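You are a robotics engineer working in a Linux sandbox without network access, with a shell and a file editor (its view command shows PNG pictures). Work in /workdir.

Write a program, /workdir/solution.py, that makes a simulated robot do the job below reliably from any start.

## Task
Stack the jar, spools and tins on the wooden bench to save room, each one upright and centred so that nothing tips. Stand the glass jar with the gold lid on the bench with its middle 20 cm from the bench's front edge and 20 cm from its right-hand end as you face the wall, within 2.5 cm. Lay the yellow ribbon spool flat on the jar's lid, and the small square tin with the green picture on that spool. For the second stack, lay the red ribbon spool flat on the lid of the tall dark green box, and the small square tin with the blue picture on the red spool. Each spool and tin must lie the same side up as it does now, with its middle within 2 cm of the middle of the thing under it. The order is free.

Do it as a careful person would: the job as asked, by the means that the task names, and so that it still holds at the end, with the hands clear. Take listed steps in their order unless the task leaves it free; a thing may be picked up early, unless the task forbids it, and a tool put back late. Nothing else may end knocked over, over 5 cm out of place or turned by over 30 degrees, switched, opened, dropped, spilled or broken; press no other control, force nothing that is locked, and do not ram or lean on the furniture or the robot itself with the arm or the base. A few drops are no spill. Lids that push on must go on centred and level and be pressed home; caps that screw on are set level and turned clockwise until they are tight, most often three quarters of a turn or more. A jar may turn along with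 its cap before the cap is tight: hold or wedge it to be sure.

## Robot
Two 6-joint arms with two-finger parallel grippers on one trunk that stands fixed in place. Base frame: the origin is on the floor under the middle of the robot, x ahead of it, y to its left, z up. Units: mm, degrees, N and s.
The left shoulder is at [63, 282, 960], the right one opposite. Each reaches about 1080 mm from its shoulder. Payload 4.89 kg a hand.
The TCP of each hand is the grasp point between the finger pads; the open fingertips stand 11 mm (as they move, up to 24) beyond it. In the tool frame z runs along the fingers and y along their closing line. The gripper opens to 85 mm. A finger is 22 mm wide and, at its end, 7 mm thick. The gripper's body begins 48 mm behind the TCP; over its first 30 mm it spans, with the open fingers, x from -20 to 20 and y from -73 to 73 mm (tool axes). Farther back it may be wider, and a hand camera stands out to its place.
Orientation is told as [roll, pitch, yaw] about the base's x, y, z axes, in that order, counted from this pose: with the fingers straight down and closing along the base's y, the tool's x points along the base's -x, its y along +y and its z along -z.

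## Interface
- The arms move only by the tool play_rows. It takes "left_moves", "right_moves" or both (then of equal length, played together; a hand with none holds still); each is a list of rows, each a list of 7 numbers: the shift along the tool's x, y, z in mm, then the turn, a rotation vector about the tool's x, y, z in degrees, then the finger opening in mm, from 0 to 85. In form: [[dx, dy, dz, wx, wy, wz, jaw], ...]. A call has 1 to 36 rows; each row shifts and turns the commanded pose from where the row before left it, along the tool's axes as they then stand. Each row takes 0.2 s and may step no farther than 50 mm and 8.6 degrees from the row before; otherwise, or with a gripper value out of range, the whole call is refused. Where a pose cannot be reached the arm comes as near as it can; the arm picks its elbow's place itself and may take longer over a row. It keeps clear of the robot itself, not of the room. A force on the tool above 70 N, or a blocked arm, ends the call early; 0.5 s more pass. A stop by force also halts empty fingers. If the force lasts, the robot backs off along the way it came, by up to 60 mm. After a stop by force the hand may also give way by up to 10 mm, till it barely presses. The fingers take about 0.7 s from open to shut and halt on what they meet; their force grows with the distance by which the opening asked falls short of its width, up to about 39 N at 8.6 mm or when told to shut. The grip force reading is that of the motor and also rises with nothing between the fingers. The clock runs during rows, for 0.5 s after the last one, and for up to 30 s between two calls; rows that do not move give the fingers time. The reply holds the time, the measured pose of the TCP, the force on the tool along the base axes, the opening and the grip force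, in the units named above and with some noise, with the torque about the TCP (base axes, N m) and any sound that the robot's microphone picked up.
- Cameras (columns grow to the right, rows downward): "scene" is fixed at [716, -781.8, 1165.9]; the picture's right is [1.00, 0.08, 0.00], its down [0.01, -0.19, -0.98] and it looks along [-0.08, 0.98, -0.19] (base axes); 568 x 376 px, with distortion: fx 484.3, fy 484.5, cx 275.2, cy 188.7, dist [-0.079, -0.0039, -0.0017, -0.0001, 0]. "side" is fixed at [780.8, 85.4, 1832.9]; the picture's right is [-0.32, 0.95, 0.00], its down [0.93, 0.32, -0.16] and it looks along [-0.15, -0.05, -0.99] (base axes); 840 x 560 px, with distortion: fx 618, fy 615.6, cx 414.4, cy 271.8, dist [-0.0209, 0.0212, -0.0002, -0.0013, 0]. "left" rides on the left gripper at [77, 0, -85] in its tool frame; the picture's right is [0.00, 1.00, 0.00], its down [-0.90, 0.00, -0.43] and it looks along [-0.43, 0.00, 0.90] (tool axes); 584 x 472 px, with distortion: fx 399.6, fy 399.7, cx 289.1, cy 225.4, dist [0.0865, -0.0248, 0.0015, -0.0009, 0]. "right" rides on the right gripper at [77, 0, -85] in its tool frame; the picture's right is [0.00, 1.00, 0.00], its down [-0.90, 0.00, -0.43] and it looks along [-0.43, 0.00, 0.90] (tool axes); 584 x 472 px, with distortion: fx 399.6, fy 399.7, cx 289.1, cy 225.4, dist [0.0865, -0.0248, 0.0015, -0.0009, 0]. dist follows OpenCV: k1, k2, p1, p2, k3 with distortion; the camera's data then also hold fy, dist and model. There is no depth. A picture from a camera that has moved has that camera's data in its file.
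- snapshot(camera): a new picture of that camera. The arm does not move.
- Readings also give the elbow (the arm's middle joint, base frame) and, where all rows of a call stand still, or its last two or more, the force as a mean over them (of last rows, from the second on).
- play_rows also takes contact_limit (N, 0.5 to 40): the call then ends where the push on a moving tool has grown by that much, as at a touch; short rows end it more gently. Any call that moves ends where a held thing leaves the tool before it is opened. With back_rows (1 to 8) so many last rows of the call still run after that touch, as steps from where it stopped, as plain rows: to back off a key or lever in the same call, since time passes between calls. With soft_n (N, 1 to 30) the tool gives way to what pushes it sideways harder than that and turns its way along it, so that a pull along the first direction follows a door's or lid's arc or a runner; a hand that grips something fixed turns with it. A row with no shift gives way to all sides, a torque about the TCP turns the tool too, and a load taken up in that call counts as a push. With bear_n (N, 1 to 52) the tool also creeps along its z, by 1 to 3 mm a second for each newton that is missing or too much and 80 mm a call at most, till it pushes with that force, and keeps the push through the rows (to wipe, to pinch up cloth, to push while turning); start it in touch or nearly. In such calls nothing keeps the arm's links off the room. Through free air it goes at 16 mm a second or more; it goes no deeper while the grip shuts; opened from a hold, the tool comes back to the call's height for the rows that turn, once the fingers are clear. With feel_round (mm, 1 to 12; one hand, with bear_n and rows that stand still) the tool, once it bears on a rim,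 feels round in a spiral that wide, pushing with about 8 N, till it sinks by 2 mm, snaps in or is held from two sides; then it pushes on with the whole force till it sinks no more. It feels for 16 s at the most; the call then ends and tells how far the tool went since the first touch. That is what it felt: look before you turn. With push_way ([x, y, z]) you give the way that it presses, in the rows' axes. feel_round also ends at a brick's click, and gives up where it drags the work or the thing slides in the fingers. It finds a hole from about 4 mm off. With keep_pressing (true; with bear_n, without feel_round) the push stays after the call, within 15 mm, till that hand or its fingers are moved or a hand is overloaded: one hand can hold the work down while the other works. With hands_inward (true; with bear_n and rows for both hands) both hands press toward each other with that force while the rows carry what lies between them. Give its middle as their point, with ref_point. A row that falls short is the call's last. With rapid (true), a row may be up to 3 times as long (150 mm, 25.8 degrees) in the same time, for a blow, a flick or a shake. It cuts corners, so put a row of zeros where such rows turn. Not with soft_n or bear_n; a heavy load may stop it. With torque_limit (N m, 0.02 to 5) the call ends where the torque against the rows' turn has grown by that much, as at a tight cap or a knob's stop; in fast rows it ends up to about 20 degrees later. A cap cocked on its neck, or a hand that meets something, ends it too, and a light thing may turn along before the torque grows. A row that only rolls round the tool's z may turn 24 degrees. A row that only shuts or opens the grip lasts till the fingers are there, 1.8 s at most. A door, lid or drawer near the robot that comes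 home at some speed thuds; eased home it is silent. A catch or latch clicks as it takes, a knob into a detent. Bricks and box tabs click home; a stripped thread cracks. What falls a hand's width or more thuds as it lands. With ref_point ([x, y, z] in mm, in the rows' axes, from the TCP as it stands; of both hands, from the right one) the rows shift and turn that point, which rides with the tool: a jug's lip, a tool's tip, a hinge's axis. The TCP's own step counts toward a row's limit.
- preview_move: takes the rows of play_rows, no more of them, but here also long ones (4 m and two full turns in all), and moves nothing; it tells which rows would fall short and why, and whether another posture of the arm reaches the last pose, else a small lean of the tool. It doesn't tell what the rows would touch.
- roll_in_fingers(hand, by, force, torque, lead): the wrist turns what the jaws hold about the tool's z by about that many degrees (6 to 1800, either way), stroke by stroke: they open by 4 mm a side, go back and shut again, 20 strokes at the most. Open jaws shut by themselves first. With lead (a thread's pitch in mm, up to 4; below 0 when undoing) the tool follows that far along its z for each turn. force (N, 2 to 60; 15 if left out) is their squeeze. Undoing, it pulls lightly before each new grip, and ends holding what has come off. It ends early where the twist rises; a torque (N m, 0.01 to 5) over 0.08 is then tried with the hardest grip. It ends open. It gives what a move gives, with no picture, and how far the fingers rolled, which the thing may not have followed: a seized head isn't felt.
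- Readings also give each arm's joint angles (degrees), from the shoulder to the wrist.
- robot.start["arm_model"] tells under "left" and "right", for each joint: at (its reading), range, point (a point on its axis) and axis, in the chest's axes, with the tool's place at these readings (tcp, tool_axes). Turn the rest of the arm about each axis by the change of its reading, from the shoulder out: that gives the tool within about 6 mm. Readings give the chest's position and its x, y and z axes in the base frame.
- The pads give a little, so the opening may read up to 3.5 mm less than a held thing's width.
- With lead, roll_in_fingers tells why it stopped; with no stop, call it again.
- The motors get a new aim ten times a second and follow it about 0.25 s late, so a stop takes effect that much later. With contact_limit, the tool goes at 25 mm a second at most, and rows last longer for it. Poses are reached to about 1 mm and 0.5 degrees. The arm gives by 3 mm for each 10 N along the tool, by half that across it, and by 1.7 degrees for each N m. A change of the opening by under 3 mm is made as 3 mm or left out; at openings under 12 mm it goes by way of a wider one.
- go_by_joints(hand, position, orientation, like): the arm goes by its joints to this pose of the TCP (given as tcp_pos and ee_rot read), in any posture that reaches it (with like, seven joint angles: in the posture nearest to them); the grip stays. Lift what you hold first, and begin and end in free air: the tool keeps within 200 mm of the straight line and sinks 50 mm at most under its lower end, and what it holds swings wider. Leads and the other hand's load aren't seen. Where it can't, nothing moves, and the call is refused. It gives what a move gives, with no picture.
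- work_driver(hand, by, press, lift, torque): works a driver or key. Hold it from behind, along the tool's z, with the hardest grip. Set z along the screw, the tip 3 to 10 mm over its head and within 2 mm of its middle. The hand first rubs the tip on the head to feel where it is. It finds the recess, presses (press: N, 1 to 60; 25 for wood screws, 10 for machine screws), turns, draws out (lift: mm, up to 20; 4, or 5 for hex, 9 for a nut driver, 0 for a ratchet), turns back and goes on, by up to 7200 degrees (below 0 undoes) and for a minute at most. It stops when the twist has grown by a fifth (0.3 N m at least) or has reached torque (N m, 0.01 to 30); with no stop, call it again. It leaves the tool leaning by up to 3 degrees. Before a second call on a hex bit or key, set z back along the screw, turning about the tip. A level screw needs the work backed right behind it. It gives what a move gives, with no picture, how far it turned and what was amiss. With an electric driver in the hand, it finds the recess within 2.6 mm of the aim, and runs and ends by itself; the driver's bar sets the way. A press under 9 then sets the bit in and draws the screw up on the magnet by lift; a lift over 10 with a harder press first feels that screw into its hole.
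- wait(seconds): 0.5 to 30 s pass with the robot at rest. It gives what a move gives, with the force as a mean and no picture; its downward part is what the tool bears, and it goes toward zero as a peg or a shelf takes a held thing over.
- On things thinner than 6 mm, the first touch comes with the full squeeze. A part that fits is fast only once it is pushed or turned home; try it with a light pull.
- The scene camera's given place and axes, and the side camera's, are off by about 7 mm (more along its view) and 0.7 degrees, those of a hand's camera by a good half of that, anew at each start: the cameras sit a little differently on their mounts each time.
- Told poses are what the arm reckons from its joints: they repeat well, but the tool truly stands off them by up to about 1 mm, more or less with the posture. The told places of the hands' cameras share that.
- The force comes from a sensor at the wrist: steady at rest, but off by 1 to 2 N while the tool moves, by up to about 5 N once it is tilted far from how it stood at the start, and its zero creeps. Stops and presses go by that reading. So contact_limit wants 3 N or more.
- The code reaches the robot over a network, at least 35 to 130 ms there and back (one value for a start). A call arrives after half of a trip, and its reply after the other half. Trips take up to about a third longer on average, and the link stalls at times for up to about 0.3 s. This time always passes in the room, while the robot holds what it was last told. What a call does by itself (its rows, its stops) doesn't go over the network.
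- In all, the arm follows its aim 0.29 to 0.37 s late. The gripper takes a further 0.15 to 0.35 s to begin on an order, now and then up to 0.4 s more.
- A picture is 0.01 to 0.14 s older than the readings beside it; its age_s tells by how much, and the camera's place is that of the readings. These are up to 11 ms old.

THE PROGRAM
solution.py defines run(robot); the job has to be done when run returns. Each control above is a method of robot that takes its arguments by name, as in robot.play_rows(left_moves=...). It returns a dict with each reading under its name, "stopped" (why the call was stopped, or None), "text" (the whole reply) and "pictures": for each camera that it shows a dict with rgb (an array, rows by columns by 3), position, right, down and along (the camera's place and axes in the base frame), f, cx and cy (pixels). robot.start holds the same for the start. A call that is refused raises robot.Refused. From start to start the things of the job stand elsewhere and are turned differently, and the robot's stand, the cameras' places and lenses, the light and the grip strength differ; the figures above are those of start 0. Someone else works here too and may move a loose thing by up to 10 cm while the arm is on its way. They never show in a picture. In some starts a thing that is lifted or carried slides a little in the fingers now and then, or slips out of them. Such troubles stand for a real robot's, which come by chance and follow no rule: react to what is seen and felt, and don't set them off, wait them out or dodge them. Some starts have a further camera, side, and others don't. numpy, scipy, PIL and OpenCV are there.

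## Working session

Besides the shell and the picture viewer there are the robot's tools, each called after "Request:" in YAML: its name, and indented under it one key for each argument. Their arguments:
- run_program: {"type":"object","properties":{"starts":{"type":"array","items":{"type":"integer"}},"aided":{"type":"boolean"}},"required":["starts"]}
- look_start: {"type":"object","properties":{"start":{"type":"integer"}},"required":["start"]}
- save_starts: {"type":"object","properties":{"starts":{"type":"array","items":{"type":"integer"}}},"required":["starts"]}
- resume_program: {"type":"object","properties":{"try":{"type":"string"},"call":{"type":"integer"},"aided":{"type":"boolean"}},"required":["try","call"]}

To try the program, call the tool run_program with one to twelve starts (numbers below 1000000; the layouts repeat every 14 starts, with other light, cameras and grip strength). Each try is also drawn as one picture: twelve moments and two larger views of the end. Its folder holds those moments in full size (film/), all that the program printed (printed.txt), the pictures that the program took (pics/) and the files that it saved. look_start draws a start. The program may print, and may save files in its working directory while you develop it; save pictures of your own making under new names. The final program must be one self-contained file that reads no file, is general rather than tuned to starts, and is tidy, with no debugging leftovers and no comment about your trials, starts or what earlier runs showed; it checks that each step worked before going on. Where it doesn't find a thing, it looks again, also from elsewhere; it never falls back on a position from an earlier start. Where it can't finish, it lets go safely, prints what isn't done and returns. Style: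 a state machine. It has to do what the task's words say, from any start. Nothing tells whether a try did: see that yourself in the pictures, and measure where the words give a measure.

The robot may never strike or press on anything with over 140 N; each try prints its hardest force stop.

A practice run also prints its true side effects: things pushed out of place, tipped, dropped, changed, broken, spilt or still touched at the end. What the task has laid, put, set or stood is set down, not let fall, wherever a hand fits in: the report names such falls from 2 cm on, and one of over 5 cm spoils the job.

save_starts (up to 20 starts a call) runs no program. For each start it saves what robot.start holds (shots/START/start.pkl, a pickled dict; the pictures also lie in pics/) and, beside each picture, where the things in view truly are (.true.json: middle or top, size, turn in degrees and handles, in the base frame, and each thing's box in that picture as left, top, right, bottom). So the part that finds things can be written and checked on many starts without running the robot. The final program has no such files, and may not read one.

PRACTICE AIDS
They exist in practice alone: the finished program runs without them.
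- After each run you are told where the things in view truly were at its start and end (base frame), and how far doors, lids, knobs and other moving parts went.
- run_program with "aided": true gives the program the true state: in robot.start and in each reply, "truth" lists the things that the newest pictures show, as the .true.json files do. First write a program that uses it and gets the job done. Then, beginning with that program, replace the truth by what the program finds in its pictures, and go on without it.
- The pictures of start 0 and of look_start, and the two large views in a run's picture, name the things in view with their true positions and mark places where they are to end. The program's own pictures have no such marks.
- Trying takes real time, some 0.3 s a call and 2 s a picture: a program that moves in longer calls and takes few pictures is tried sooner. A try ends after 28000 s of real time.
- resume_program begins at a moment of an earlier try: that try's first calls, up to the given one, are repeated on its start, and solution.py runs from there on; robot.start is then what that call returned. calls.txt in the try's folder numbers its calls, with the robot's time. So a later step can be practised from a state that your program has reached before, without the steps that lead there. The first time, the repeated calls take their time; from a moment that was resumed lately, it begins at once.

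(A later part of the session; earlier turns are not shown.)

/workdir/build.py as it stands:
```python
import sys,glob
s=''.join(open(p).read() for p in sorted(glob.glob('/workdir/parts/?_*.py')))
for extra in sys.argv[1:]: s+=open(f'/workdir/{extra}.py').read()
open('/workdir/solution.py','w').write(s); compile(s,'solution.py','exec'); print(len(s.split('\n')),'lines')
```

```bash
cd /workdir; cat parts/d_find.py; cat devlog.py; cat t_mc3.py
```

```text
# ------------------------------------------------------------ finding things

@dataclass(frozen=True)
class Tint:
    """A range of hue, saturation and brightness."""
    hue: tuple
    saturation: tuple
    brightness: tuple = (0.2, 1.0)

    def covers(self, colours):
        hue, saturation, brightness = cv2.split(cv2.cvtColor(colours / 255, cv2.COLOR_RGB2HSV))
        return (((hue - self.hue[0]) % 360 <= self.hue[1] - self.hue[0])
                & (self.saturation[0] <= saturation) & (saturation <= self.saturation[1])
                & (self.brightness[0] <= brightness) & (brightness <= self.brightness[1] + 1e-3))


YELLOW = Tint((37, 70), (0.14, 0.8))
RED = Tint((-28, 7), (0.3, 0.9))
BLUE = Tint((172, 240), (0.06, 0.9))
LEAF_GREEN = Tint((62, 140), (0.17, 0.8))
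DARK_GREEN = Tint((60, 190), (0.03, 0.4), (0.15, 0.8))
PALE = Tint((0, 360), (0.0, 0.24), (0.4, 1.0))


@dataclass
class Face:
    """The top of a thing: its edges, and patches (tint, points) of which the first is the telltale."""
    edges: list
    patches: list
    turns: range
    sure_quality: float

    def edges_at(self, numbers):
        return [edge.moved(turn_z(numbers[3]), numbers[:3]) for edge in self.edges]


def ring_patch(*radii):
    return np.vstack([circle_edge(radius, GREY, 16).points for radius in radii])


def block_patch(xs, ys):
    return box_corners([np.linspace(*xs, 5), np.linspace(*ys, 5), [0]])


def spool_face(tint, missing):
    """A white flange with a coloured label, which lacks the light that missing weighs."""
    missing = np.array(missing)
    edges = [circle_edge(36, -missing), circle_edge(32.8, missing), circle_edge(10.1, -missing, 24)]
    return Face(edges, [(tint, ring_patch(14, 23, 28)), (PALE, ring_patch(2, 6))], range(1), 0.6)


def box_face():
    """A patterned dark green lid with a red ribbon across it and a white price label."""
    redder = np.array([0.9, -0.9, 0])
    edges = [rectangle_edge((38.3, 33.6), [redder, GREY]),
             line_edge((8.2, -30, 0), (8.2, 30, 0), (1, 0, 0), redder, 12),
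             line_edge((19.5, -30, 0), (19.5, 30, 0), (-1, 0, 0), redder, 12),
             rectangle_edge((15.1, 7.2), -GREY, (-14.1, -14.7), 5)]
    green = np.vstack([block_patch((-33, 3), (0, 28)), block_patch((25, 33), (-28, 28))])
    patches = [(PALE, block_patch((-25, -3), (-18, -11))), (DARK_GREEN, green),
               (RED, block_patch((12, 16), (-28, 28)))]
    return Face(edges, patches, range(0, 360, 6), 0.58)


def green_tin_face():
    """A metal frame round a pale picture of two leaves."""
    edges = [rectangle_edge((25.5, 24.2), [-GREY, (0, 0.4, -0.7)]),
             rectangle_edge((20.4, 19.4), [-GREY, (0, -0.8, 0.8)])]
    leaves = np.vstack([block_patch((4, 12), (2, 7)), block_patch((-12, -4), (2, 7))])
    return Face(edges, [(LEAF_GREEN, leaves), (PALE, block_patch((-16, 16), (-17, -12))),
                        (PALE, block_patch((-16, 16), (13, 17)))], range(0, 360, 6), 0.5)


def blue_tin_face():
    """A metal frame round a blue picture."""
    edges = [rectangle_edge((19.5, 17.6), (0.7, 0, -0.7), count=16),
             rectangle_edge((24.3, 22.2), [-GREY, (0.7, -0.7, 0)], count=6)]
    return Face(edges, [(BLUE, block_patch((-15, 15), (-13, 13)))], range(0, 180, 6), 0.55)


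FACES = {JAR: Face([circle_edge(26.9, (0.2, -0.9, 0.7))],
                   [(YELLOW, ring_patch(13, 21)), (YELLOW, ring_patch(2, 6))], range(1), 0.76),
         BOX: box_face(),
         YELLOW_SPOOL: spool_face(YELLOW, (0, 0, 1)),
         RED_SPOOL: spool_face(RED, (0, 0.5, 0.5)),
         BLUE_SPOOL: spool_face(BLUE, (0.7, 0.3, 0)),
         GREEN_TIN: green_tin_face(),
         BLUE_TIN: blue_tin_face()}


def tinted_spots(view, face, z):
    """Places on the plane at height z where a blob of the face's telltale tint stands out."""
    cell = 2.5
    middle = view.origin + view.axes[2] * (z - view.origin[2]) / min(view.axes[2, 2], -0.5)
    span = min(1.1 * (view.origin[2] - z), 450)
    xs, ys = (centre + np.arange(-span, span, cell) for centre in middle[:2])
    colours, visible = view.from_above(xs, ys, z)
    telltale, *others = [(tint.covers(colours) & visible).astype(np.float32) for tint, _ in face.patches]
    points = face.patches[0][1]
    size = np.linalg.norm(points - points.mean(axis=0), axis=1).max() / cell
    blob = cv2.GaussianBlur(telltale, (0, 0), 0.6 * size) - cv2.GaussianBlur(telltale, (0, 0), 1.3 * size)
    for tinted in others:
        blob *= np.minimum(cv2.GaussianBlur(tinted, (0, 0), 20 / cell) / 0.12, 1)
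    peaks = np.argwhere((blob == ndimage.maximum_filter(blob, int(1.5 * size))) & (blob > 0.03))
    return [np.array([xs[i], ys[j], z]) for i, j in sorted(peaks, key=lambda ij: -blob[tuple(ij)])[:4]]


def best_placing(view, face, spot):
    """The place and turn near a spot at which the face's edges and patches fit best."""
    cell, half = 1.25, 66
    grid = np.arange(-half, half + 1) * cell
    colours, visible = view.from_above(spot[0] + grid, spot[1] + grid, spot[2])
    slopes = [ndimage.gaussian_filter(colours, (1.1, 1.1, 0), order=order) * visible[..., None]
              for order in ((1, 0, 0), (0, 1, 0))]
    edge_maps = [[np.moveaxis(slope @ edge.changes.T, -1, 0) for slope in slopes] for edge in face.edges]
    patch_maps = [np.where(visible, tint.covers(colours), 0.4) for tint, _ in face.patches]
    shifts = np.arange(-20, 21)

    def around(image, points):
        i, j = np.round(points[:, :2] / cell).astype(int).T + half + shifts[0]
        return sliding_window_view(image, (len(shifts),) * 2, axis=(-2, -1))[..., i, j, :, :]

    scores = []
    for yaw in face.turns:
        responses = []
        for edge, (along_x, along_y) in zip(face.edges_at([0, 0, 0, yaw]), edge_maps):
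            x, y = edge.across.T[:2, :, None, None].astype(np.float32)
            rise = (x * around(along_x, edge.points) + y * around(along_y, edge.points)).max(axis=0)
            responses.append(rise / (np.abs(rise) + 6))
        tints = [around(image, points @ turn_z(yaw).T).mean(axis=0)
                 for image, (_, points) in zip(patch_maps, face.patches)]
        scores.append(np.vstack(responses).mean(axis=0) + 0.6 * np.mean(tints, axis=0))
    turn, i, j = np.unravel_index(np.argmax(scores), np.shape(scores))
    return np.array([spot[0] + shifts[i] * cell, spot[1] + shifts[j] * cell, spot[2], face.turns[turn]])


@dataclass
class Sighting:
    """A thing as one view shows it; steepness is 1 for a look from straight above."""
    thing: Thing
    quality: float
    steepness: float

    @property
    def is_sure(self):
        return self.quality >= FACES[self.thing.kind].sure_quality


def sight_at(view, kind, spot, z_doubt):
    """Fits a thing's face near a spot. Gives a sighting, or None if it isn't there."""
    face = FACES[kind]
    pixel = view.pixel_size(spot)
    reaches = np.maximum((2.2 / pixel, 1.2 / pixel, 0.9 / pixel), (2.5, 2, 2))
    numbers, in_view, matched = fit_edges([view], face.edges_at, best_placing(view, face, spot),
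                                          [10, 10, z_doubt, 10], reaches, max(1.0, 0.6 / pixel))
    shares = []
    for tint, points in face.patches:
        colours, visible = view.sample(view.project(points @ turn_z(numbers[3]).T + numbers[:3])[None])
        if visible.mean() > 0.25:
            shares.append(np.maximum(tint.covers(colours), 0.6 * (colours.min(axis=2) > GLARE))[visible].mean())
    if in_view < 0.3 or not shares or min(shares) < 0.2:
        return None
    quality = matched * np.mean(shares) * min(1.0, 0.3 + 0.9 * in_view)
    ray = view.origin - numbers[:3]
    return Sighting(Thing(kind, numbers[:3], numbers[3]), quality, ray[2] / norm(ray))


def sight(view, kind, z, others=(), expected=None, z_doubt=0.3):
    """Looks for a thing whose top is at height z, which others may partly hide.

    A poorer fit will do close to where the thing is expected than elsewhere.
    """
    if view.origin[2] < z + 35:
        return None
    view = view.behind(other.corners_above(z) for other in others
                       if other.kind != kind and other.top[2] > z + 4)
    near = None if expected is None else sight_at(view, kind, np.array([*expected[:2], z]), z_doubt)
    if near and near.is_sure:
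        return near
    sightings = [sight_at(view, kind, spot, z_doubt) for spot in tinted_spots(view, FACES[kind], z)]
    sightings = [found for found in sightings if found and found.is_sure]
    if near and near.quality > 0.7 * FACES[kind].sure_quality and norm(near.thing.xy - expected[:2]) < 12:
        sightings.append(near)
    return max(sightings, key=lambda found: found.quality, default=None)




# ---- dev logging
import pickle, time, traceback, builtins
_log = open("log.txt", "w"); _shots = []
def _l(*a):
    _log.write(" ".join(map(str, a)) + "\n"); _log.flush()
def _r(v): return np.round(np.array(v, float), 1).tolist()
def _pose(p): return f"{_r(p.at)} y{p.yaw:.0f} t{p.tilt:.0f}"
_events = []
def _wrap_state(name):
    f = getattr(Job, name)
    def g(self):
        self.arms.tag = name + (" " + self.move.kind.name if self.move else ""); self.arms.job = self
        t = time.process_time(); nxt = f(self); m = self.move
        _l(f"t{self.arms.reading['time_s']} {name} -> {nxt.name} cpu{time.process_time()-t:.1f}")
        if name == "survey":
            _l("  level", self.scene.level, "goal", None if self.scene.corner is None else _r(self.scene.goal(JAR)), self.scene.bench_yaw, "clutter", len(self.scene.clutter), {h: None if v is None else _r(v) for h, v in self.mounts.items()})
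        if name in ("survey", "search", "finish"):
            _l("  ", {k.name: _r([*t.top, t.yaw]) for k, t in self.scene.things.items()})
        if name == "choose" and nxt is State.APPROACH:
            _l(f"  MOVE {m.kind.name} {m.hand} grasp {_pose(m.grasp)} release {_pose(m.release)} open {m.opening} cost {m.cost:.0f} onto {m.onto and m.onto.name}")
        usual = {"survey": "CHOOSE", "choose": "APPROACH INSPECT FINISH", "approach": "GRASP", "grasp": "CARRY", "carry": "ALIGN SET_DOWN", "align": "SET_DOWN", "set_down": "RELEASE", "release": "CHOOSE", "inspect": "CHOOSE", "finish": "DONE"}
        if nxt.name not in usual.get(name, "").split() and name != "choose":
            _events.append(f"{name}>{nxt.name[:7].lower()}({(self.move.kind.name if self.move else '')[:8]})")
        return nxt
    setattr(Job, name, g)
for _s in State:
    if _s is not State.DONE: _wrap_state(_s.name.lower())
_sighting = Job.sighting
def _sighting2(self, view, kind, z_doubt=0.3):
    f = _sighting(self, view, kind, z_doubt)
    if (self.move and kind in (self.move.kind, self.move.onto)) or z_doubt > 1 or (f and f.thing.shift_from(self.scene.things[kind]) > 6):
        _l("    see", kind.name, f and f"{_r(f.thing.top)} y{f.thing.yaw:.0f} q{f.quality:.2f} s{f.steepness:.2f} shift {f.thing.shift_from(self.scene.things[kind]):.1f}")
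    return f
Job.sighting = _sighting2
class _Robot:
    def __init__(s, r): s.r = r; s.start = r.start; s.Refused = r.Refused; s.job = None
    def snapshot(s, camera):
        r = s.r.snapshot(camera=camera); a = s.job.arms
        p = dict(r["pictures"][camera]); p["rgb"] = cv2.imencode(".png", np.ascontiguousarray(p["rgb"]))[1]
        _l("    pic", len(_shots), camera)
        _shots.append(dict(tag=a.tag, hand=camera, pic=p, seen=r.get("truth"), things={k.name: (t.top.copy(), t.yaw) for k, t in s.job.scene.things.items()},
                           reading={k: v for k, v in a.reading.items() if k not in ("pictures", "arm_model", "truth", "text")}))
        return r
    def play_rows(s, **k):
        r = s.r.play_rows(**k); h = "left" if "left_moves" in k else "right"
        _l(f"      rows {len(k[h+'_moves'])} {h} t{r['time_s']} at {r[h+'_tcp_pos']} gap {r[h+'_finger_gap']} F {r[h+'_force']}", (r["stopped"] or "")[:110], [l[:100] for l in r["text"].split("\n") if "heard" in l or "sound" in l or "micro" in l] or "")
        return r
def run(robot):
    R = _Robot(robot); R.job = job = Job(R)
    try:
        job.run()
    except Exception:
        _l(traceback.format_exc()); builtins.print("CRASH", traceback.format_exc()[-400:])
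    builtins.print(f"t={job.arms.reading['time_s']}", *_events)
    pickle.dump(_shots, open("shots.pkl", "wb"))
# landings next to the support
from dev import *
import sys,time
from multiprocessing import Pool
src=parts(*'abcdef')
if 'any' in sys.argv: src=src.replace("ways = [(0, 0), (0, 180), (30, 90), (30, 270)]","ways = [(0, 0), (0, 180), (30, 90), (30, 270)]+[(70,t) for t in range(0,360,15) if t%90]")
exec(src)
start=pickle.load(open('shots/0/start.pkl','rb')); arms={h:ArmModel(h,start) for h in HANDS}
P=pickle.load(open('scenes.pkl','rb'))
def scene(i):
    c,T,B=P[i]; return Scene(850.,c.copy(),0.,{k:Thing(k,T[k.name][0].copy(),T[k.name][1]) for k in KINDS},[block(*b) for b in B])
def one(seed):
    rng=np.random.default_rng(seed); i=seed%14; sc=scene(i); kind=ORDER[1+(seed//14)%4]
    for k in ORDER[:ORDER.index(kind)]: sc=sc.with_thing_at(k,sc.goal(k),0.)
    t0=sc.things[kind]; base=sc.things[JAR if kind in ORDER[:3] else BOX]; a0=np.arctan2(*(t0.xy-base.xy)[::-1])
    for _ in range(1000):
        a=a0+rng.normal()*0.5; t=Thing(kind,np.array([*(base.xy+rng.uniform(50,100)*np.array([np.cos(a),np.sin(a)])),t0.top[2]]),rng.uniform(0,360))
        pts=t.outline(); pts[:,2]=851
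        gap=min(o.distance(pts).min() for o in sc.obstacles(kind) if o.foot[2]<855)
        if 0<gap and base.distance(pts).min()<25: break
    sc.things[kind]=t; tm=time.time()
    m=plan_move(sc,arms,kind,sc.goal(kind)); how='direct'
    if not m: m=plan_move(replace(sc,clutter=[]),arms,kind,sc.goal(kind),9); how='tight'
    if not m: m=plan_parking(sc,arms,kind,sc.goal(kind)); how='park'
    if not m: how='NONE'
    return i,kind.name,how,(t.xy-base.xy).round(),round(t.yaw%360),round(gap),round(time.time()-tm,1),m and round(m.cost)
if __name__=='__main__':
    cv2.setNumThreads(1)
    with Pool(2) as p: R=p.map(one,range(int(sys.argv[1])))
    print(sorted(Counter((r[1],r[2]) for r in R).items()))
    for r in [r for r in R if r[2]=='NONE'][:12]: print(r)
```

```bash
cd /workdir; python3 build.py devlog; wc -l solution.py; ls runs
```

```text
1712 lines
1711 solution.py
002_start0
003_start0
004_start0
004_start1
005_start10
005_start11
005_start12
005_start13
005_start2
005_start3
005_start4
005_start5
005_start6
005_start7
005_start8
005_start9
006_start0
006_start9
007_start100
007_start101
007_start102
007_start103
007_start104
007_start105
007_start106
007_start107
007_start108
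007_start109
007_start110
007_start111
009_start112
009_start113
```

Request:
run_program:
  starts: [124,125,126,127,128,129,130,131,132,133,134,135]

```text
start 124: the program ran to its end; ended at 188 s after 82 calls; force stops 0; side effects: none; picture: runs/010_start124/film.png
truly, at the start (base frame, mm): tack jar middle [750.0, 100.0, 894.0], turned -180.0 degrees; wrapping bench top [1015.0, 370.0, 850.0], turned -180.0 degrees; ribbon spool middle [683.0, -118.0, 864.0], turned 8.0 degrees; pill box middle [806.0, -143.0, 855.0], turned -82.0 degrees; ribbon spool middle [726.0, 214.0, 864.0], turned 74.0 degrees; candle box lid middle [870.0, 170.0, 949.0], turned -180.0 degrees; pill box middle [827.0, 369.0, 855.0], turned 97.0 degrees; lid middle [750.0, 100.0, 934.0], turned 180.0 degrees; green pill box lid middle [806.0, -143.0, 865.0], turned to -0.0 degrees (shut 0.0, open 115.0); ribbon spool middle [720.0, 400.0, 864.0], turned -180.0 degrees; spare tack middle [747.0, 107.0, 861.0], turned -22.0 degrees; spare tack middle [743.0, 97.0, 861.0], turned 9.0 degrees; spare tack middle [737.0, 87.0, 861.0], turned -177.0 degrees; spare tack middle [757.0, 103.0, 861.0], turned 71.0 degrees; spare tack middle [763.0, 113.0, 861.0], turned -53.0 degrees; spare tack middle [753.0, 93.0, 861.0], turned 40.0 degrees
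truly, at the end (base frame, mm): tack jar middle [818.0, -228.0, 894.0], turned 156.0 degrees; wrapping bench top [1015.0, 370.0, 850.0], turned -180.0 degrees; ribbon spool middle [819.0, -227.0, 955.0], turned -2.0 degrees; pill box middle [900.0, -160.0, 855.0], turned -79.0 degrees; ribbon spool middle [870.0, 170.0, 973.0], turned 72.0 degrees; candle box lid middle [870.0, 170.0, 949.0], turned 180.0 degrees; pill box middle [869.0, 170.0, 992.0], turned 172.0 degrees; ribbon spool middle [720.0, 400.0, 864.0], turned -180.0 degrees
truly, parts that move: green pill box lid turns from 0 (shut) to 115 (open) degrees: -0 at the start, -0 to -0 on the way, -0 at the end; blue pill box lid turns from 0 (shut) to 115 (open) degrees: -0 at the start, -0 to -0 on the way, -0 at the end; pink mirror compact lid turns from 0 (shut) to 115 (open) degrees: -0 at the start, -0 to -0 on the way, -0 at the end; tool drawer slides from 0 (shut) to 360 (open) mm: 0 at the start, 0 to 0 on the way, 0 at the end; turntable switch turns from -10 (shut) to 10 (open) degrees: -10 at the start, -10 to -10 on the way, -10 at the end; hanger plate slides from 0 (shut) to 8 (open) mm: -0 at the start, -0 to -0 on the way, -0 at the end; black nail slides from 0 (shut) to 21 (open) mm: 0 at the start, 0 to 0 on the way, 0 at the end; brass nail slides from 0 (shut) to 15 (open) mm: 0 at the start, 0 to 0 on the way, 0 at the end
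Not done: the green tin is not in its place (no hand can get at it).
t=187.9 grasp>choose(green ti) approach>choose(green ti)

start 125: the program ran to its end; ended at 199 s after 92 calls; force stops 0; side effects: none; picture: runs/010_start125/film.png
truly, at the start (base frame, mm): tack jar middle [766.0, 14.0, 894.0], turned 1.0 degrees; wrapping bench top [1015.0, 270.0, 850.0], turned -180.0 degrees; ribbon spool middle [647.0, -56.0, 864.0], turned 5.0 degrees; pill box middle [856.0, -174.0, 855.0], turned -169.0 degrees; ribbon spool middle [730.0, 109.0, 864.0], turned 110.0 degrees; candle box lid middle [870.0, 70.0, 949.0], turned -180.0 degrees; pill box middle [814.0, 362.0, 855.0], turned -152.0 degrees; ribbon spool middle [720.0, 300.0, 864.0], turned -180.0 degrees; lid middle [766.0, 14.0, 934.0], turned 1.0 degrees; blue pill box lid middle [814.0, 362.0, 863.0], turned to -0.0 degrees (shut 0.0, open 115.0); spare tack middle [759.0, 11.0, 861.0], turned -108.0 degrees; spare tack middle [769.0, 7.0, 861.0], turned 159.0 degrees; spare tack middle [753.0, 27.0, 861.0], turned 66.0 degrees; spare tack middle [763.0, 21.0, 861.0], turned -139.0 degrees; spare tack middle [779.0, 1.0, 861.0], turned -58.0 degrees; spare tack middle [773.0, 17.0, 861.0], turned -170.0 degrees
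truly, at the end (base frame, mm): tack jar middle [818.0, -328.0, 894.0], turned -24.0 degrees; wrapping bench top [1015.0, 270.0, 850.0], turned -180.0 degrees; ribbon spool middle [817.0, -328.0, 955.0], turned -18.0 degrees; pill box middle [818.0, -328.0, 975.0], turned 177.0 degrees; ribbon spool middle [870.0, 71.0, 973.0], turned 110.0 degrees; candle box lid middle [870.0, 70.0, 949.0], turned -180.0 degrees; pill box middle [871.0, 71.0, 992.0], turned 165.0 degrees; green pill box lid middle [818.0, -328.0, 984.0], turned to -0.0 degrees (shut 0.0, open 115.0); ribbon spool middle [720.0, 300.0, 864.0], turned -180.0 degrees; lid middle [818.0, -328.0, 934.0], turned -24.0 degrees
truly, parts that move: blue pill box lid turns from 0 (shut) to 115 (open) degrees: -0 at the start, -0 to -0 on the way, -0 at the end; green pill box lid turns from 0 (shut) to 115 (open) degrees: -0 at the start, -0 to 0.1 on the way, -0 at the end; pink mirror compact lid turns from 0 (shut) to 115 (open) degrees: -0 at the start, -0 to -0 on the way, -0 at the end; tool drawer slides from 0 (shut) to 360 (open) mm: 0 at the start, 0 to 0 on the way, 0 at the end; black nail slides from 0 (shut) to 21 (open) mm: 0 at the start, 0 to 0 on the way, 0 at the end; hanger plate slides from 0 (shut) to 8 (open) mm: -0 at the start, -0 to -0 on the way, -0 at the end; steel frame pin slides from 0 (shut) to 8 (open) mm: 0 at the start, 0 to 0 on the way, 0 at the end; brass nail slides from 0 (shut) to 15 (open) mm: 0 at the start, 0 to 0 on the way, 0 at the end
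t=199.2

start 126: the program ran to its end; ended at 201 s after 93 calls; force stops 0; side effects: none; picture: runs/010_start126/film.png
truly, at the start (base frame, mm): tack jar middle [743.0, 86.0, 894.0], turned 61.0 degrees; wrapping bench top [1015.0, 370.0, 850.0], turned -180.0 degrees; ribbon spool middle [852.0, 32.0, 864.0], turned -177.0 degrees; pill box middle [798.0, -55.0, 855.0], turned 1.0 degrees; ribbon spool middle [662.0, 183.0, 864.0], turned -6.0 degrees; candle box lid middle [870.0, 170.0, 949.0], turned -180.0 degrees; pill box middle [766.0, 210.0, 855.0], turned 171.0 degrees; ribbon spool middle [720.0, 400.0, 864.0], turned -180.0 degrees; blue pill box lid middle [766.0, 210.0, 863.0], turned to -0.0 degrees (shut 0.0, open 115.0); lid middle [743.0, 86.0, 934.0], turned 61.0 degrees; green pill box lid middle [798.0, -55.0, 865.0], turned to -0.0 degrees (shut 0.0, open 115.0); candle box middle [870.0, 170.0, 902.0], turned -180.0 degrees; shoe hammer middle [976.0, 345.0, 888.0], turned -80.0 degrees; spare tack middle [725.0, 81.0, 861.0], turned 126.0 degrees; spare tack middle [738.0, 104.0, 861.0], turned 64.0 degrees; ring middle [950.0, 510.0, 852.0], turned -180.0 degrees
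truly, at the end (base frame, mm): tack jar middle [814.0, -228.0, 894.0], turned 38.0 degrees; wrapping bench top [1015.0, 370.0, 850.0], turned -180.0 degrees; ribbon spool middle [812.0, -229.0, 955.0], turned 172.0 degrees; pill box middle [812.0, -229.0, 975.0], turned 4.0 degrees; ribbon spool middle [870.0, 171.0, 973.0], turned 21.0 degrees; candle box lid middle [870.0, 170.0, 949.0], turned -180.0 degrees; pill box middle [869.0, 171.0, 992.0], turned 172.0 degrees; ribbon spool middle [720.0, 400.0, 864.0], turned -180.0 degrees; green pill box lid middle [813.0, -229.0, 984.0], turned to -0.0 degrees (shut 0.0, open 115.0)
truly, parts that move: blue pill box lid turns from 0 (shut) to 115 (open) degrees: -0 at the start, -0 to 0.1 on the way, -0 at the end; green pill box lid turns from 0 (shut) to 115 (open) degrees: -0 at the start, -0 to -0 on the way, -0 at the end; pink mirror compact lid turns from 0 (shut) to 115 (open) degrees: -0 at the start, -0 to -0 on the way, -0 at the end; tool drawer slides from 0 (shut) to 360 (open) mm: 0 at the start, 0 to 0 on the way, 0 at the end; hanger plate slides from 0 (shut) to 8 (open) mm: -0 at the start, -0 to -0 on the way, -0 at the end; steel frame pin slides from 0 (shut) to 8 (open) mm: 0 at the start, 0 to 0 on the way, 0 at the end; brass frame pin slides from 0 (shut) to 8 (open) mm: 0 at the start, 0 to 0 on the way, 0 at the end; black nail slides from 0 (shut) to 21 (open) mm: 0 at the start, 0 to 0 on the way, 0 at the end
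t=200.5

start 127: the program ran to its end; ended at 211 s after 94 calls; force stops 0; side effects: none; picture: runs/010_start127/film.png
truly, at the start (base frame, mm): tack jar middle [750.0, 100.0, 894.0], turned -180.0 degrees; wrapping bench top [1015.0, 370.0, 850.0], turned -180.0 degrees; ribbon spool middle [763.0, -93.0, 864.0], turned -90.0 degrees; pill box middle [843.0, 32.0, 855.0], turned 141.0 degrees; ribbon spool middle [876.0, 401.0, 864.0], turned 11.0 degrees; candle box lid middle [870.0, 170.0, 949.0], turned -180.0 degrees; pill box middle [773.0, 308.0, 855.0], turned -26.0 degrees; lid middle [750.0, 100.0, 934.0], turned 180.0 degrees; ribbon spool middle [720.0, 400.0, 864.0], turned -180.0 degrees; blue pill box lid middle [773.0, 308.0, 863.0], turned to -0.0 degrees (shut 0.0, open 115.0); green pill box lid middle [843.0, 32.0, 865.0], turned to -0.0 degrees (shut 0.0, open 115.0)
truly, at the end (base frame, mm): tack jar middle [816.0, -227.0, 894.0], turned 156.0 degrees; wrapping bench top [1015.0, 370.0, 850.0], turned -180.0 degrees; ribbon spool middle [817.0, -228.0, 955.0], turned -100.0 degrees; pill box middle [819.0, -229.0, 975.0], turned 94.0 degrees; ribbon spool middle [870.0, 171.0, 973.0], turned -5.0 degrees; candle box lid middle [870.0, 170.0, 949.0], turned 180.0 degrees; pill box middle [869.0, 171.0, 992.0], turned -8.0 degrees; ribbon spool middle [720.0, 400.0, 864.0], turned -180.0 degrees
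truly, parts that move: blue pill box lid turns from 0 (shut) to 115 (open) degrees: -0 at the start, -0 to -0 on the way, -0 at the end; green pill box lid turns from 0 (shut) to 115 (open) degrees: -0 at the start, -0 to -0 on the way, -0 at the end; pink mirror compact lid turns from 0 (shut) to 115 (open) degrees: -0 at the start, -0 to -0 on the way, -0 at the end; tool drawer slides from 0 (shut) to 360 (open) mm: 0 at the start, 0 to 0 on the way, 0 at the end; dowel peg slides from 0 (shut) to 16 (open) mm: 0 at the start, 0 to 0 on the way, 0 at the end; brass tack slides from 0 (shut) to 9 (open) mm: 0 at the start, 0 to 0 on the way, 0 at the end; black nail slides from 0 (shut) to 21 (open) mm: 0 at the start, 0 to 0 on the way, 0 at the end; hanger plate slides from 0 (shut) to 8 (open) mm: -0 at the start, -0 to -0 on the way, -0 at the end
t=211.5

start 128: the program ran to its end; ended at 210 s after 93 calls; force stops 0; side effects: none; picture: runs/010_start128/film.png
truly, at the start (base frame, mm): tack jar middle [750.0, 100.0, 894.0], turned 180.0 degrees; wrapping bench top [1015.0, 370.0, 850.0], turned 180.0 degrees; ribbon spool middle [735.0, -123.0, 864.0], turned 3.0 degrees; pill box middle [840.0, 84.0, 855.0], turned -117.0 degrees; ribbon spool middle [715.0, 495.0, 864.0], turned 72.0 degrees; candle box lid middle [870.0, 170.0, 949.0], turned 180.0 degrees; pill box middle [859.0, 289.0, 855.0], turned 69.0 degrees; ribbon spool middle [720.0, 400.0, 864.0], turned 180.0 degrees; lid middle [750.0, 100.0, 934.0], turned 180.0 degrees; blue pill box lid middle [859.0, 289.0, 863.0], turned to -0.0 degrees (shut 0.0, open 115.0); candle box middle [870.0, 170.0, 902.0], turned 180.0 degrees; spare tack middle [737.0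, 87.0, 861.0], turned -177.0 degrees; spare tack middle [753.0, 93.0, 861.0], turned 40.0 degrees; spare tack middle [750.0, 81.0, 861.0], turned -146.0 degrees; spare tack middle [763.0, 87.0, 861.0], turned -115.0 degrees; shoe hammer middle [976.0, 345.0, 888.0], turned -80.0 degrees
truly, at the end (base frame, mm): tack jar middle [816.0, -226.0, 894.0], turned 156.0 degrees; wrapping bench top [1015.0, 370.0, 850.0], turned 180.0 degrees; ribbon spool middle [816.0, -226.0, 955.0], turned -6.0 degrees; pill box middle [819.0, -225.0, 975.0], turned -176.0 degrees; ribbon spool middle [870.0, 170.0, 973.0], turned 20.0 degrees; candle box lid middle [870.0, 170.0, 949.0], turned 180.0 degrees; pill box middle [869.0, 170.0, 992.0], turned 172.0 degrees; ribbon spool middle [720.0, 400.0, 864.0], turned 180.0 degrees
truly, parts that move: blue pill box lid turns from 0 (shut) to 115 (open) degrees: -0 at the start, -0 to -0 on the way, -0 at the end; green pill box lid turns from 0 (shut) to 115 (open) degrees: -0 at the start, -0 to -0 on the way, -0 at the end; pink mirror compact lid turns from 0 (shut) to 115 (open) degrees: -0 at the start, -0 to -0 on the way, -0 at the end; tool drawer slides from 0 (shut) to 360 (open) mm: 0 at the start, 0 to 0 on the way, 0 at the end; turntable switch turns from -10 (shut) to 10 (open) degrees: -10 at the start, -10 to -10 on the way, -10 at the end; hanger plate slides from 0 (shut) to 8 (open) mm: -0 at the start, -0 to -0 on the way, -0 at the end; brass frame pin slides from 0 (shut) to 8 (open) mm: 0 at the start, 0 to 0 on the way, 0 at the end; dowel peg slides from 0 (shut) to 16 (open) mm: 0 at the start, 0 to 0 on the way, 0 at the end
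t=210.2

start 129: the program ran to its end; ended at 204 s after 93 calls; force stops 0; side effects: none; picture: runs/010_start129/film.png
truly, at the start (base frame, mm): tack jar middle [750.0, 50.0, 894.0], turned 180.0 degrees; wrapping bench top [1015.0, 320.0, 850.0], turned 180.0 degrees; ribbon spool middle [750.0, -92.0, 864.0], turned -111.0 degrees; pill box middle [851.0, 14.0, 855.0], turned 39.0 degrees; ribbon spool middle [854.0, 368.0, 864.0], turned -31.0 degrees; candle box lid middle [870.0, 120.0, 949.0], turned 180.0 degrees; pill box middle [806.0, 203.0, 855.0], turned 106.0 degrees; lid middle [750.0, 50.0, 934.0], turned 180.0 degrees; ribbon spool middle [720.0, 350.0, 864.0], turned 180.0 degrees; spare tack middle [747.0, 56.0, 861.0], turned -22.0 degrees; spare tack middle [743.0, 47.0, 861.0], turned 9.0 degrees; blue pill box lid middle [806.0, 203.0, 863.0], turned to -0.0 degrees (shut 0.0, open 115.0); spare tack middle [737.0, 37.0, 861.0], turned -177.0 degrees; spare tack middle [763.0, 63.0, 861.0], turned -53.0 degrees; spare tack middle [757.0, 53.0, 861.0], turned 71.0 degrees; spare tack middle [753.0, 43.0, 861.0], turned 40.0 degrees
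truly, at the end (base frame, mm): tack jar middle [821.0, -276.0, 894.0], turned 156.0 degrees; wrapping bench top [1015.0, 320.0, 850.0], turned 180.0 degrees; ribbon spool middle [822.0, -276.0, 955.0], turned -126.0 degrees; pill box middle [823.0, -275.0, 975.0], turned 1.0 degrees; ribbon spool middle [870.0, 120.0, 973.0], turned -48.0 degrees; candle box lid middle [870.0, 120.0, 949.0], turned -180.0 degrees; pill box middle [868.0, 120.0, 992.0], turned 168.0 degrees; ribbon spool middle [720.0, 350.0, 864.0], turned 180.0 degrees; green pill box lid middle [823.0, -275.0, 984.0], turned to -0.0 degrees (shut 0.0, open 115.0)
truly, parts that move: blue pill box lid turns from 0 (shut) to 115 (open) degrees: -0 at the start, -0 to 0.1 on the way, -0 at the end; pink mirror compact lid turns from 0 (shut) to 115 (open) degrees: -0 at the start, -0 to -0 on the way, -0 at the end; dowel peg slides from 0 (shut) to 16 (open) mm: 0 at the start, 0 to 0 on the way, 0 at the end; green pill box lid turns from 0 (shut) to 115 (open) degrees: -0 at the start, -0 to -0 on the way, -0 at the end; tool drawer slides from 0 (shut) to 360 (open) mm: 0 at the start, 0 to 0 on the way, 0 at the end; turntable switch turns from -10 (shut) to 10 (open) degrees: -10 at the start, -10 to -10 on the way, -10 at the end; hanger plate slides from 0 (shut) to 8 (open) mm: -0 at the start, -0 to -0 on the way, -0 at the end; black nail slides from 0 (shut) to 21 (open) mm: 0 at the start, 0 to 0 on the way, 0 at the end
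t=203.6

start 130: the program ran to its end; ended at 198 s after 92 calls; force stops 0; side effects: none; picture: runs/010_start130/film.png
truly, at the start (base frame, mm): tack jar middle [774.0, 3.0, 894.0], turned 92.0 degrees; wrapping bench top [1015.0, 270.0, 850.0], turned 180.0 degrees; ribbon spool middle [736.0, -226.0, 864.0], turned 112.0 degrees; pill box middle [843.0, -97.0, 855.0], turned -15.0 degrees; ribbon spool middle [772.0, 123.0, 864.0], turned 2.0 degrees; candle box lid middle [870.0, 70.0, 949.0], turned 180.0 degrees; pill box middle [873.0, 149.0, 855.0], turned 134.0 degrees; ribbon spool middle [720.0, 300.0, 864.0], turned 180.0 degrees; lid middle [774.0, 3.0, 934.0], turned 92.0 degrees; spare tack middle [760.0, 15.0, 861.0], turned 95.0 degrees; spare tack middle [756.0, 2.0, 861.0], turned 126.0 degrees; spare tack middle [773.0, 21.0, 861.0], turned 64.0 degrees; spare tack middle [771.0, 9.0, 861.0], turned -79.0 degrees; spare tack middle [781.0, 6.0, 861.0], turned -110.0 degrees; spare tack middle [792.0, 3.0, 861.0], turned 2.0 degrees
truly, at the end (base frame, mm): tack jar middle [817.0, -330.0, 894.0], turned 67.0 degrees; wrapping bench top [1015.0, 270.0, 850.0], turned 180.0 degrees; ribbon spool middle [817.0, -329.0, 955.0], turned 98.0 degrees; pill box middle [819.0, -328.0, 975.0], turned -3.0 degrees; ribbon spool middle [870.0, 69.0, 973.0], turned 0.0 degrees; candle box lid middle [870.0, 70.0, 949.0], turned 180.0 degrees; pill box middle [870.0, 69.0, 992.0], turned 165.0 degrees; green pill box lid middle [819.0, -328.0, 984.0], turned to -0.0 degrees (shut 0.0, open 115.0); ribbon spool middle [720.0, 300.0, 864.0], turned 180.0 degrees; lid middle [817.0, -330.0, 934.0], turned 67.0 degrees
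truly, parts that move: green pill box lid turns from 0 (shut) to 115 (open) degrees: -0 at the start, -0 to -0 on the way, -0 at the end; blue pill box lid turns from 0 (shut) to 115 (open) degrees: -0 at the start, -0 to -0 on the way, -0 at the end; pink mirror compact lid turns from 0 (shut) to 115 (open) degrees: -0 at the start, -0 to -0 on the way, -0 at the end; tool drawer slides from 0 (shut) to 360 (open) mm: 0 at the start, 0 to 0 on the way, 0 at the end; black nail slides from 0 (shut) to 21 (open) mm: 0 at the start, 0 to 0 on the way, 0 at the end; hanger plate slides from 0 (shut) to 8 (open) mm: -0 at the start, -0 to -0 on the way, -0 at the end; steel frame pin slides from 0 (shut) to 8 (open) mm: 0 at the start, 0 to 0 on the way, 0 at the end; brass nail slides from 0 (shut) to 15 (open) mm: 0 at the start, 0 to 0 on the way, 0 at the end
t=197.5

start 131: the program ran to its end; ended at 214 s after 94 calls; force stops 0; side effects: none; picture: runs/010_start131/film.png
truly, at the start (base frame, mm): tack jar middle [774.0, 50.0, 894.0], turned 33.0 degrees; wrapping bench top [1015.0, 320.0, 850.0], turned -180.0 degrees; ribbon spool middle [674.0, -59.0, 864.0], turned -132.0 degrees; pill box middle [825.0, -174.0, 855.0], turned -163.0 degrees; ribbon spool middle [672.0, 170.0, 864.0], turned 36.0 degrees; candle box lid middle [870.0, 120.0, 949.0], turned -180.0 degrees; pill box middle [851.0, 316.0, 855.0], turned 175.0 degrees; ribbon spool middle [720.0, 350.0, 864.0], turned -180.0 degrees; lid middle [774.0, 50.0, 934.0], turned 33.0 degrees; green pill box lid middle [825.0, -174.0, 865.0], turned to -0.0 degrees (shut 0.0, open 115.0); spare tack middle [759.0, 40.0, 861.0], turned 129.0 degrees; spare tack middle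 [756.0, 54.0, 861.0], turned 98.0 degrees
truly, at the end (base frame, mm): tack jar middle [817.0, -279.0, 894.0], turned 13.0 degrees; wrapping bench top [1015.0, 320.0, 850.0], turned -180.0 degrees; ribbon spool middle [818.0, -278.0, 955.0], turned -151.0 degrees; pill box middle [818.0, -276.0, 975.0], turned -89.0 degrees; ribbon spool middle [869.0, 120.0, 973.0], turned 44.0 degrees; candle box lid middle [870.0, 120.0, 949.0], turned 180.0 degrees; pill box middle [868.0, 121.0, 992.0], turned 169.0 degrees; ribbon spool middle [720.0, 350.0, 864.0], turned -180.0 degrees; green pill box lid middle [818.0, -276.0, 984.0], turned to -0.0 degrees (shut 0.0, open 115.0); lid middle [817.0, -279.0, 934.0], turned 13.0 degrees
truly, parts that move: green pill box lid turns from 0 (shut) to 115 (open) degrees: -0 at the start, -0 to -0 on the way, -0 at the end; blue pill box lid turns from 0 (shut) to 115 (open) degrees: -0 at the start, -0 to -0 on the way, -0 at the end; pink mirror compact lid turns from 0 (shut) to 115 (open) degrees: -0 at the start, -0 to -0 on the way, -0 at the end; tool drawer slides from 0 (shut) to 360 (open) mm: 0 at the start, 0 to 0 on the way, 0 at the end; hanger plate slides from 0 (shut) to 8 (open) mm: -0 at the start, -0 to -0 on the way, -0 at the end; black nail slides from 0 (shut) to 21 (open) mm: 0 at the start, 0 to 0 on the way, 0 at the end; brass nail slides from 0 (shut) to 15 (open) mm: 0 at the start, 0 to 0 on the way, 0 at the end; dowel peg slides from 0 (shut) to 16 (open) mm: 0 at the start, 0 to 0 on the way, 0 at the end
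t=214.0

start 132: the program ran to its end; ended at 218 s after 99 calls; force stops 0; side effects: none; picture: runs/010_start132/film.png
truly, at the start (base frame, mm): tack jar middle [800.0, 100.0, 894.0], turned -180.0 degrees; wrapping bench top [1065.0, 370.0, 850.0], turned -180.0 degrees; ribbon spool middle [708.0, 59.0, 864.0], turned -70.0 degrees; pill box middle [893.0, -101.0, 855.0], turned -90.0 degrees; ribbon spool middle [712.0, 194.0, 864.0], turned 79.0 degrees; candle box lid middle [920.0, 170.0, 949.0], turned -180.0 degrees; pill box middle [839.0, 311.0, 855.0], turned -18.0 degrees; lid middle [800.0, 100.0, 934.0], turned 180.0 degrees; ribbon spool middle [770.0, 400.0, 864.0], turned -180.0 degrees; green pill box lid middle [893.0, -101.0, 865.0], turned to -0.0 degrees (shut 0.0, open 115.0)
truly, at the end (base frame, mm): tack jar middle [864.0, -226.0, 894.0], turned 157.0 degrees; wrapping bench top [1065.0, 370.0, 850.0], turned -180.0 degrees; ribbon spool middle [865.0, -226.0, 955.0], turned -94.0 degrees; pill box middle [866.0, -224.0, 975.0], turned -86.0 degrees; ribbon spool middle [920.0, 170.0, 973.0], turned 79.0 degrees; candle box lid middle [920.0, 170.0, 949.0], turned 180.0 degrees; pill box middle [920.0, 170.0, 992.0], turned -8.0 degrees; ribbon spool middle [770.0, 400.0, 864.0], turned -180.0 degrees
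truly, parts that move: green pill box lid turns from 0 (shut) to 115 (open) degrees: -0 at the start, -0 to -0 on the way, -0 at the end; blue pill box lid turns from 0 (shut) to 115 (open) degrees: -0 at the start, -0 to -0 on the way, -0 at the end; tool drawer slides from 0 (shut) to 360 (open) mm: 0 at the start, 0 to 0 on the way, 0 at the end; pink mirror compact lid turns from 0 (shut) to 115 (open) degrees: -0 at the start, -0 to -0 on the way, -0 at the end; turntable switch turns from -10 (shut) to 10 (open) degrees: -10 at the start, -10 to -10 on the way, -10 at the end; hanger plate slides from 0 (shut) to 8 (open) mm: -0 at the start, -0 to -0 on the way, -0 at the end; black nail slides from 0 (shut) to 21 (open) mm: 0 at the start, 0 to 0 on the way, 0 at the end; brass nail slides from 0 (shut) to 15 (open) mm: 0 at the start, 0 to 0 on the way, 0 at the end
t=217.6 grasp>choose(blue tin)

start 133: the program ran to its end; ended at 200 s after 92 calls; force stops 0; side effects: none; picture: runs/010_start133/film.png
truly, at the start (base frame, mm): tack jar middle [750.0, 50.0, 894.0], turned -180.0 degrees; wrapping bench top [1015.0, 320.0, 850.0], turned -180.0 degrees; ribbon spool middle [684.0, -131.0, 864.0], turned 43.0 degrees; pill box middle [850.0, -122.0, 855.0], turned -153.0 degrees; ribbon spool middle [702.0, 173.0, 864.0], turned -172.0 degrees; candle box lid middle [870.0, 120.0, 949.0], turned -180.0 degrees; pill box middle [806.0, 273.0, 855.0], turned -88.0 degrees; lid middle [750.0, 50.0, 934.0], turned 180.0 degrees; ribbon spool middle [720.0, 350.0, 864.0], turned -180.0 degrees; blue pill box lid middle [806.0, 273.0, 863.0], turned to -0.0 degrees (shut 0.0, open 115.0); candle box middle [870.0, 120.0, 902.0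], turned -180.0 degrees; green pill box lid middle [850.0, -122.0, 865.0], turned to -0.0 degrees (shut 0.0, open 115.0)
truly, at the end (base frame, mm): tack jar middle [817.0, -277.0, 894.0], turned 156.0 degrees; wrapping bench top [1015.0, 320.0, 850.0], turned -180.0 degrees; ribbon spool middle [818.0, -278.0, 955.0], turned 30.0 degrees; pill box middle [818.0, -278.0, 975.0], turned -179.0 degrees; ribbon spool middle [871.0, 120.0, 973.0], turned -174.0 degrees; candle box lid middle [870.0, 120.0, 949.0], turned -180.0 degrees; pill box middle [870.0, 120.0, 992.0], turned -12.0 degrees; ribbon spool middle [720.0, 350.0, 864.0], turned -180.0 degrees; green pill box lid middle [818.0, -278.0, 984.0], turned to -0.0 degrees (shut 0.0, open 115.0); lid middle [817.0, -277.0, 934.0], turned 156.0 degrees
truly, parts that move: blue pill box lid turns from 0 (shut) to 115 (open) degrees: -0 at the start, -0 to 0.1 on the way, -0 at the end; green pill box lid turns from 0 (shut) to 115 (open) degrees: -0 at the start, -0 to -0 on the way, -0 at the end; pink mirror compact lid turns from 0 (shut) to 115 (open) degrees: -0 at the start, -0 to -0 on the way, -0 at the end; tool drawer slides from 0 (shut) to 360 (open) mm: 0 at the start, 0 to 0 on the way, 0 at the end; turntable switch turns from -10 (shut) to 10 (open) degrees: -10 at the start, -10 to -10 on the way, -10 at the end; black nail slides from 0 (shut) to 21 (open) mm: 0 at the start, 0 to 0 on the way, 0 at the end; hanger plate slides from 0 (shut) to 8 (open) mm: -0 at the start, -0 to -0 on the way, -0 at the end; steel frame pin slides from 0 (shut) to 8 (open) mm: 0 at the start, 0 to 0 on the way, 0 at the end
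t=200.0

start 134: the program ran to its end; ended at 211 s after 92 calls; force stops 0; side effects: none; picture: runs/010_start134/film.png
truly, at the start (base frame, mm): tack jar middle [734.0, 68.0, 894.0], turned -84.0 degrees; wrapping bench top [1015.0, 320.0, 850.0], turned 180.0 degrees; ribbon spool middle [656.0, -120.0, 864.0], turned -166.0 degrees; pill box middle [841.0, -162.0, 855.0], turned -25.0 degrees; ribbon spool middle [844.0, 3.0, 864.0], turned -145.0 degrees; candle box lid middle [870.0, 120.0, 949.0], turned 180.0 degrees; pill box middle [772.0, 178.0, 855.0], turned 72.0 degrees; lid middle [734.0, 68.0, 934.0], turned -84.0 degrees; ribbon spool middle [720.0, 350.0, 864.0], turned 180.0 degrees; blue pill box lid middle [772.0, 178.0, 863.0], turned to -0.0 degrees (shut 0.0, open 115.0); green pill box lid middle [841.0, -162.0, 865.0], turned to -0.0 degrees (shut 0.0, open 115.0); spare tack middle [748.0, 56.0, 861.0], turned -81.0 degrees; candle box middle [870.0, 120.0, 902.0], turned 180.0 degrees
truly, at the end (base frame, mm): tack jar middle [815.0, -277.0, 894.0], turned -110.0 degrees; wrapping bench top [1015.0, 320.0, 850.0], turned 180.0 degrees; ribbon spool middle [814.0, -277.0, 955.0], turned 174.0 degrees; pill box middle [816.0, -276.0, 975.0], turned 1.0 degrees; ribbon spool middle [870.0, 120.0, 973.0], turned 179.0 degrees; candle box lid middle [870.0, 120.0, 949.0], turned 180.0 degrees; pill box middle [871.0, 120.0, 992.0], turned 168.0 degrees; ribbon spool middle [720.0, 350.0, 864.0], turned 180.0 degrees; green pill box lid middle [816.0, -276.0, 984.0], turned to 0.0 degrees (shut 0.0, open 115.0); lid middle [815.0, -277.0, 934.0], turned -110.0 degrees
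truly, parts that move: blue pill box lid turns from 0 (shut) to 115 (open) degrees: -0 at the start, -0 to -0 on the way, -0 at the end; green pill box lid turns from 0 (shut) to 115 (open) degrees: -0 at the start, -0 to -0 on the way, 0 at the end; pink mirror compact lid turns from 0 (shut) to 115 (open) degrees: -0 at the start, -0 to -0 on the way, -0 at the end; tool drawer slides from 0 (shut) to 360 (open) mm: 0 at the start, 0 to 0 on the way, 0 at the end; turntable switch turns from -10 (shut) to 10 (open) degrees: -10 at the start, -10 to -10 on the way, -10 at the end; steel frame pin slides from 0 (shut) to 8 (open) mm: 0 at the start, 0 to 0 on the way, 0 at the end; hanger plate slides from 0 (shut) to 8 (open) mm: -0 at the start, -0 to -0 on the way, -0 at the end; brass frame pin slides from 0 (shut) to 8 (open) mm: 0 at the start, 0 to 0 on the way, 0 at the end
t=210.6

start 135: the program ran to its end; ended at 213 s after 92 calls; force stops 0; side effects: none; picture: runs/010_start135/film.png
truly, at the start (base frame, mm): tack jar middle [750.0, 0.0, 894.0], turned 180.0 degrees; wrapping bench top [1015.0, 270.0, 850.0], turned 180.0 degrees; ribbon spool middle [661.0, -97.0, 864.0], turned 21.0 degrees; pill box middle [851.0, -49.0, 855.0], turned 12.0 degrees; ribbon spool middle [683.0, 93.0, 864.0], turned -19.0 degrees; candle box lid middle [870.0, 70.0, 949.0], turned 180.0 degrees; pill box middle [841.0, 318.0, 855.0], turned 154.0 degrees; ribbon spool middle [720.0, 300.0, 864.0], turned 180.0 degrees; blue pill box lid middle [841.0, 318.0, 863.0], turned to -0.0 degrees (shut 0.0, open 115.0); lid middle [750.0, 0.0, 934.0], turned 180.0 degrees; candle box middle [870.0, 70.0, 902.0], turned 180.0 degrees; spare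 tack middle [743.0, -3.0, 861.0], turned 9.0 degrees; spare tack middle [737.0, -13.0, 861.0], turned -177.0 degrees; spare tack middle [757.0, 3.0, 861.0], turned 71.0 degrees; spare tack middle [750.0, -19.0, 861.0], turned -146.0 degrees; spare tack middle [753.0, -7.0, 861.0], turned 40.0 degrees
truly, at the end (base frame, mm): tack jar middle [818.0, -327.0, 894.0], turned 156.0 degrees; wrapping bench top [1015.0, 270.0, 850.0], turned 180.0 degrees; ribbon spool middle [819.0, -326.0, 955.0], turned 1.0 degrees; pill box middle [819.0, -325.0, 975.0], turned -3.0 degrees; ribbon spool middle [870.0, 71.0, 973.0], turned -17.0 degrees; candle box lid middle [870.0, 70.0, 949.0], turned 180.0 degrees; pill box middle [869.0, 71.0, 992.0], turned 166.0 degrees; green pill box lid middle [819.0, -325.0, 984.0], turned to -0.0 degrees (shut 0.0, open 115.0); ribbon spool middle [720.0, 300.0, 864.0], turned 180.0 degrees; lid middle [818.0, -327.0, 934.0], turned 156.0 degrees
truly, parts that move: blue pill box lid turns from 0 (shut) to 115 (open) degrees: -0 at the start, -0 to -0 on the way, 0 at the end; green pill box lid turns from 0 (shut) to 115 (open) degrees: -0 at the start, -0 to -0 on the way, -0 at the end; pink mirror compact lid turns from 0 (shut) to 115 (open) degrees: -0 at the start, -0 to -0 on the way, -0 at the end; tool drawer slides from 0 (shut) to 360 (open) mm: 0 at the start, 0 to 0 on the way, 0 at the end; turntable switch turns from -10 (shut) to 10 (open) degrees: -10 at the start, -10 to -10 on the way, -10 at the end; hanger plate slides from 0 (shut) to 8 (open) mm: -0 at the start, -0 to -0 on the way, -0 at the end; steel frame pin slides from 0 (shut) to 8 (open) mm: 0 at the start, 0 to 0 on the way, 0 at the end; brass frame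 pin slides from 0 (shut) to 8 (open) mm: 0 at the start, 0 to 0 on the way, 0 at the end
t=213.3
```

```bash
cd /workdir; grep -v "rows " runs/010_start124/log.txt | sed -n 1,200p | cut -c1-220 | grep -n -i -A8 "MOVE green" | head -60; tail -8 runs/010_start124/log.txt | cut -c1-400
```

```text
45:  MOVE green tin right grasp [805.7, -140.7, 876.0] y-82 t15 release [816.0, -227.1, 995.3] y4 t15 open 66 cost 12 onto yellow spool
46-    pic 15 right
47-    see yellow spool None
48-    see green tin [806.4, -141.9, 869.8] y278 q0.82 s0.81 shift 2.5
49-t102.2 approach -> GRASP cpu0.9
50-    pic 16 right
51-    see green tin None
52-t107.5 grasp -> CHOOSE cpu0.8
53-t107.5 choose -> APPROACH cpu0.2
54:  MOVE green tin right grasp [805.6, -136.5, 877.1] y98 t-22 release [818.3, -221.5, 995.7] y104 t-22 open 66 cost 20 onto yellow spool
55-    pic 17 right
56-    see yellow spool None
57-    see green tin [898.8, -159.5, 869.1] y281 q0.64 s0.91 shift 95.3
58-t118.0 approach -> CHOOSE cpu1.2
59-t118.0 choose -> APPROACH cpu0.3
60-  MOVE red spool left grasp [725.1, 212.5, 869.8] y-6 t8 release [867.0, 168.2, 978.8] y-8 t8 open 85.0 cost 1 onto dark green box
61-    pic 18 left
62-    see dark green box None
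      rows 3 left t183.4 at [832.0, 173.6, 1132.4] gap 85.1 F [-1.3, -0.2, 0.2]  
    pic 28 left
    see blue tin [870.0, 168.7, 1002.6] y172 q0.91 s0.82 shift 0.2
t183.4 inspect -> CHOOSE cpu0.3
t183.4 choose -> FINISH cpu0.0
      rows 18 left t187.9 at [480.3, 480.6, 1151.9] gap 85.1 F [-0.3, 0.4, -0.7]  
t187.9 finish -> DONE cpu0.0
   {'jar': [818.7, -227.8, 941.6, -2.0], 'dark green box': [870.0, 168.4, 958.9, 179.8], 'yellow spool': [819.6, -226.8, 970.1, 0.0], 'red spool': [870.3, 168.2, 987.3, -0.0], 'blue spool': [720.7, 399.1, 878.6, 4.1], 'green tin': [898.8, -159.5, 868.9, 281.2], 'blue tin': [870.0, 168.7, 1002.6, 171.7]}
```

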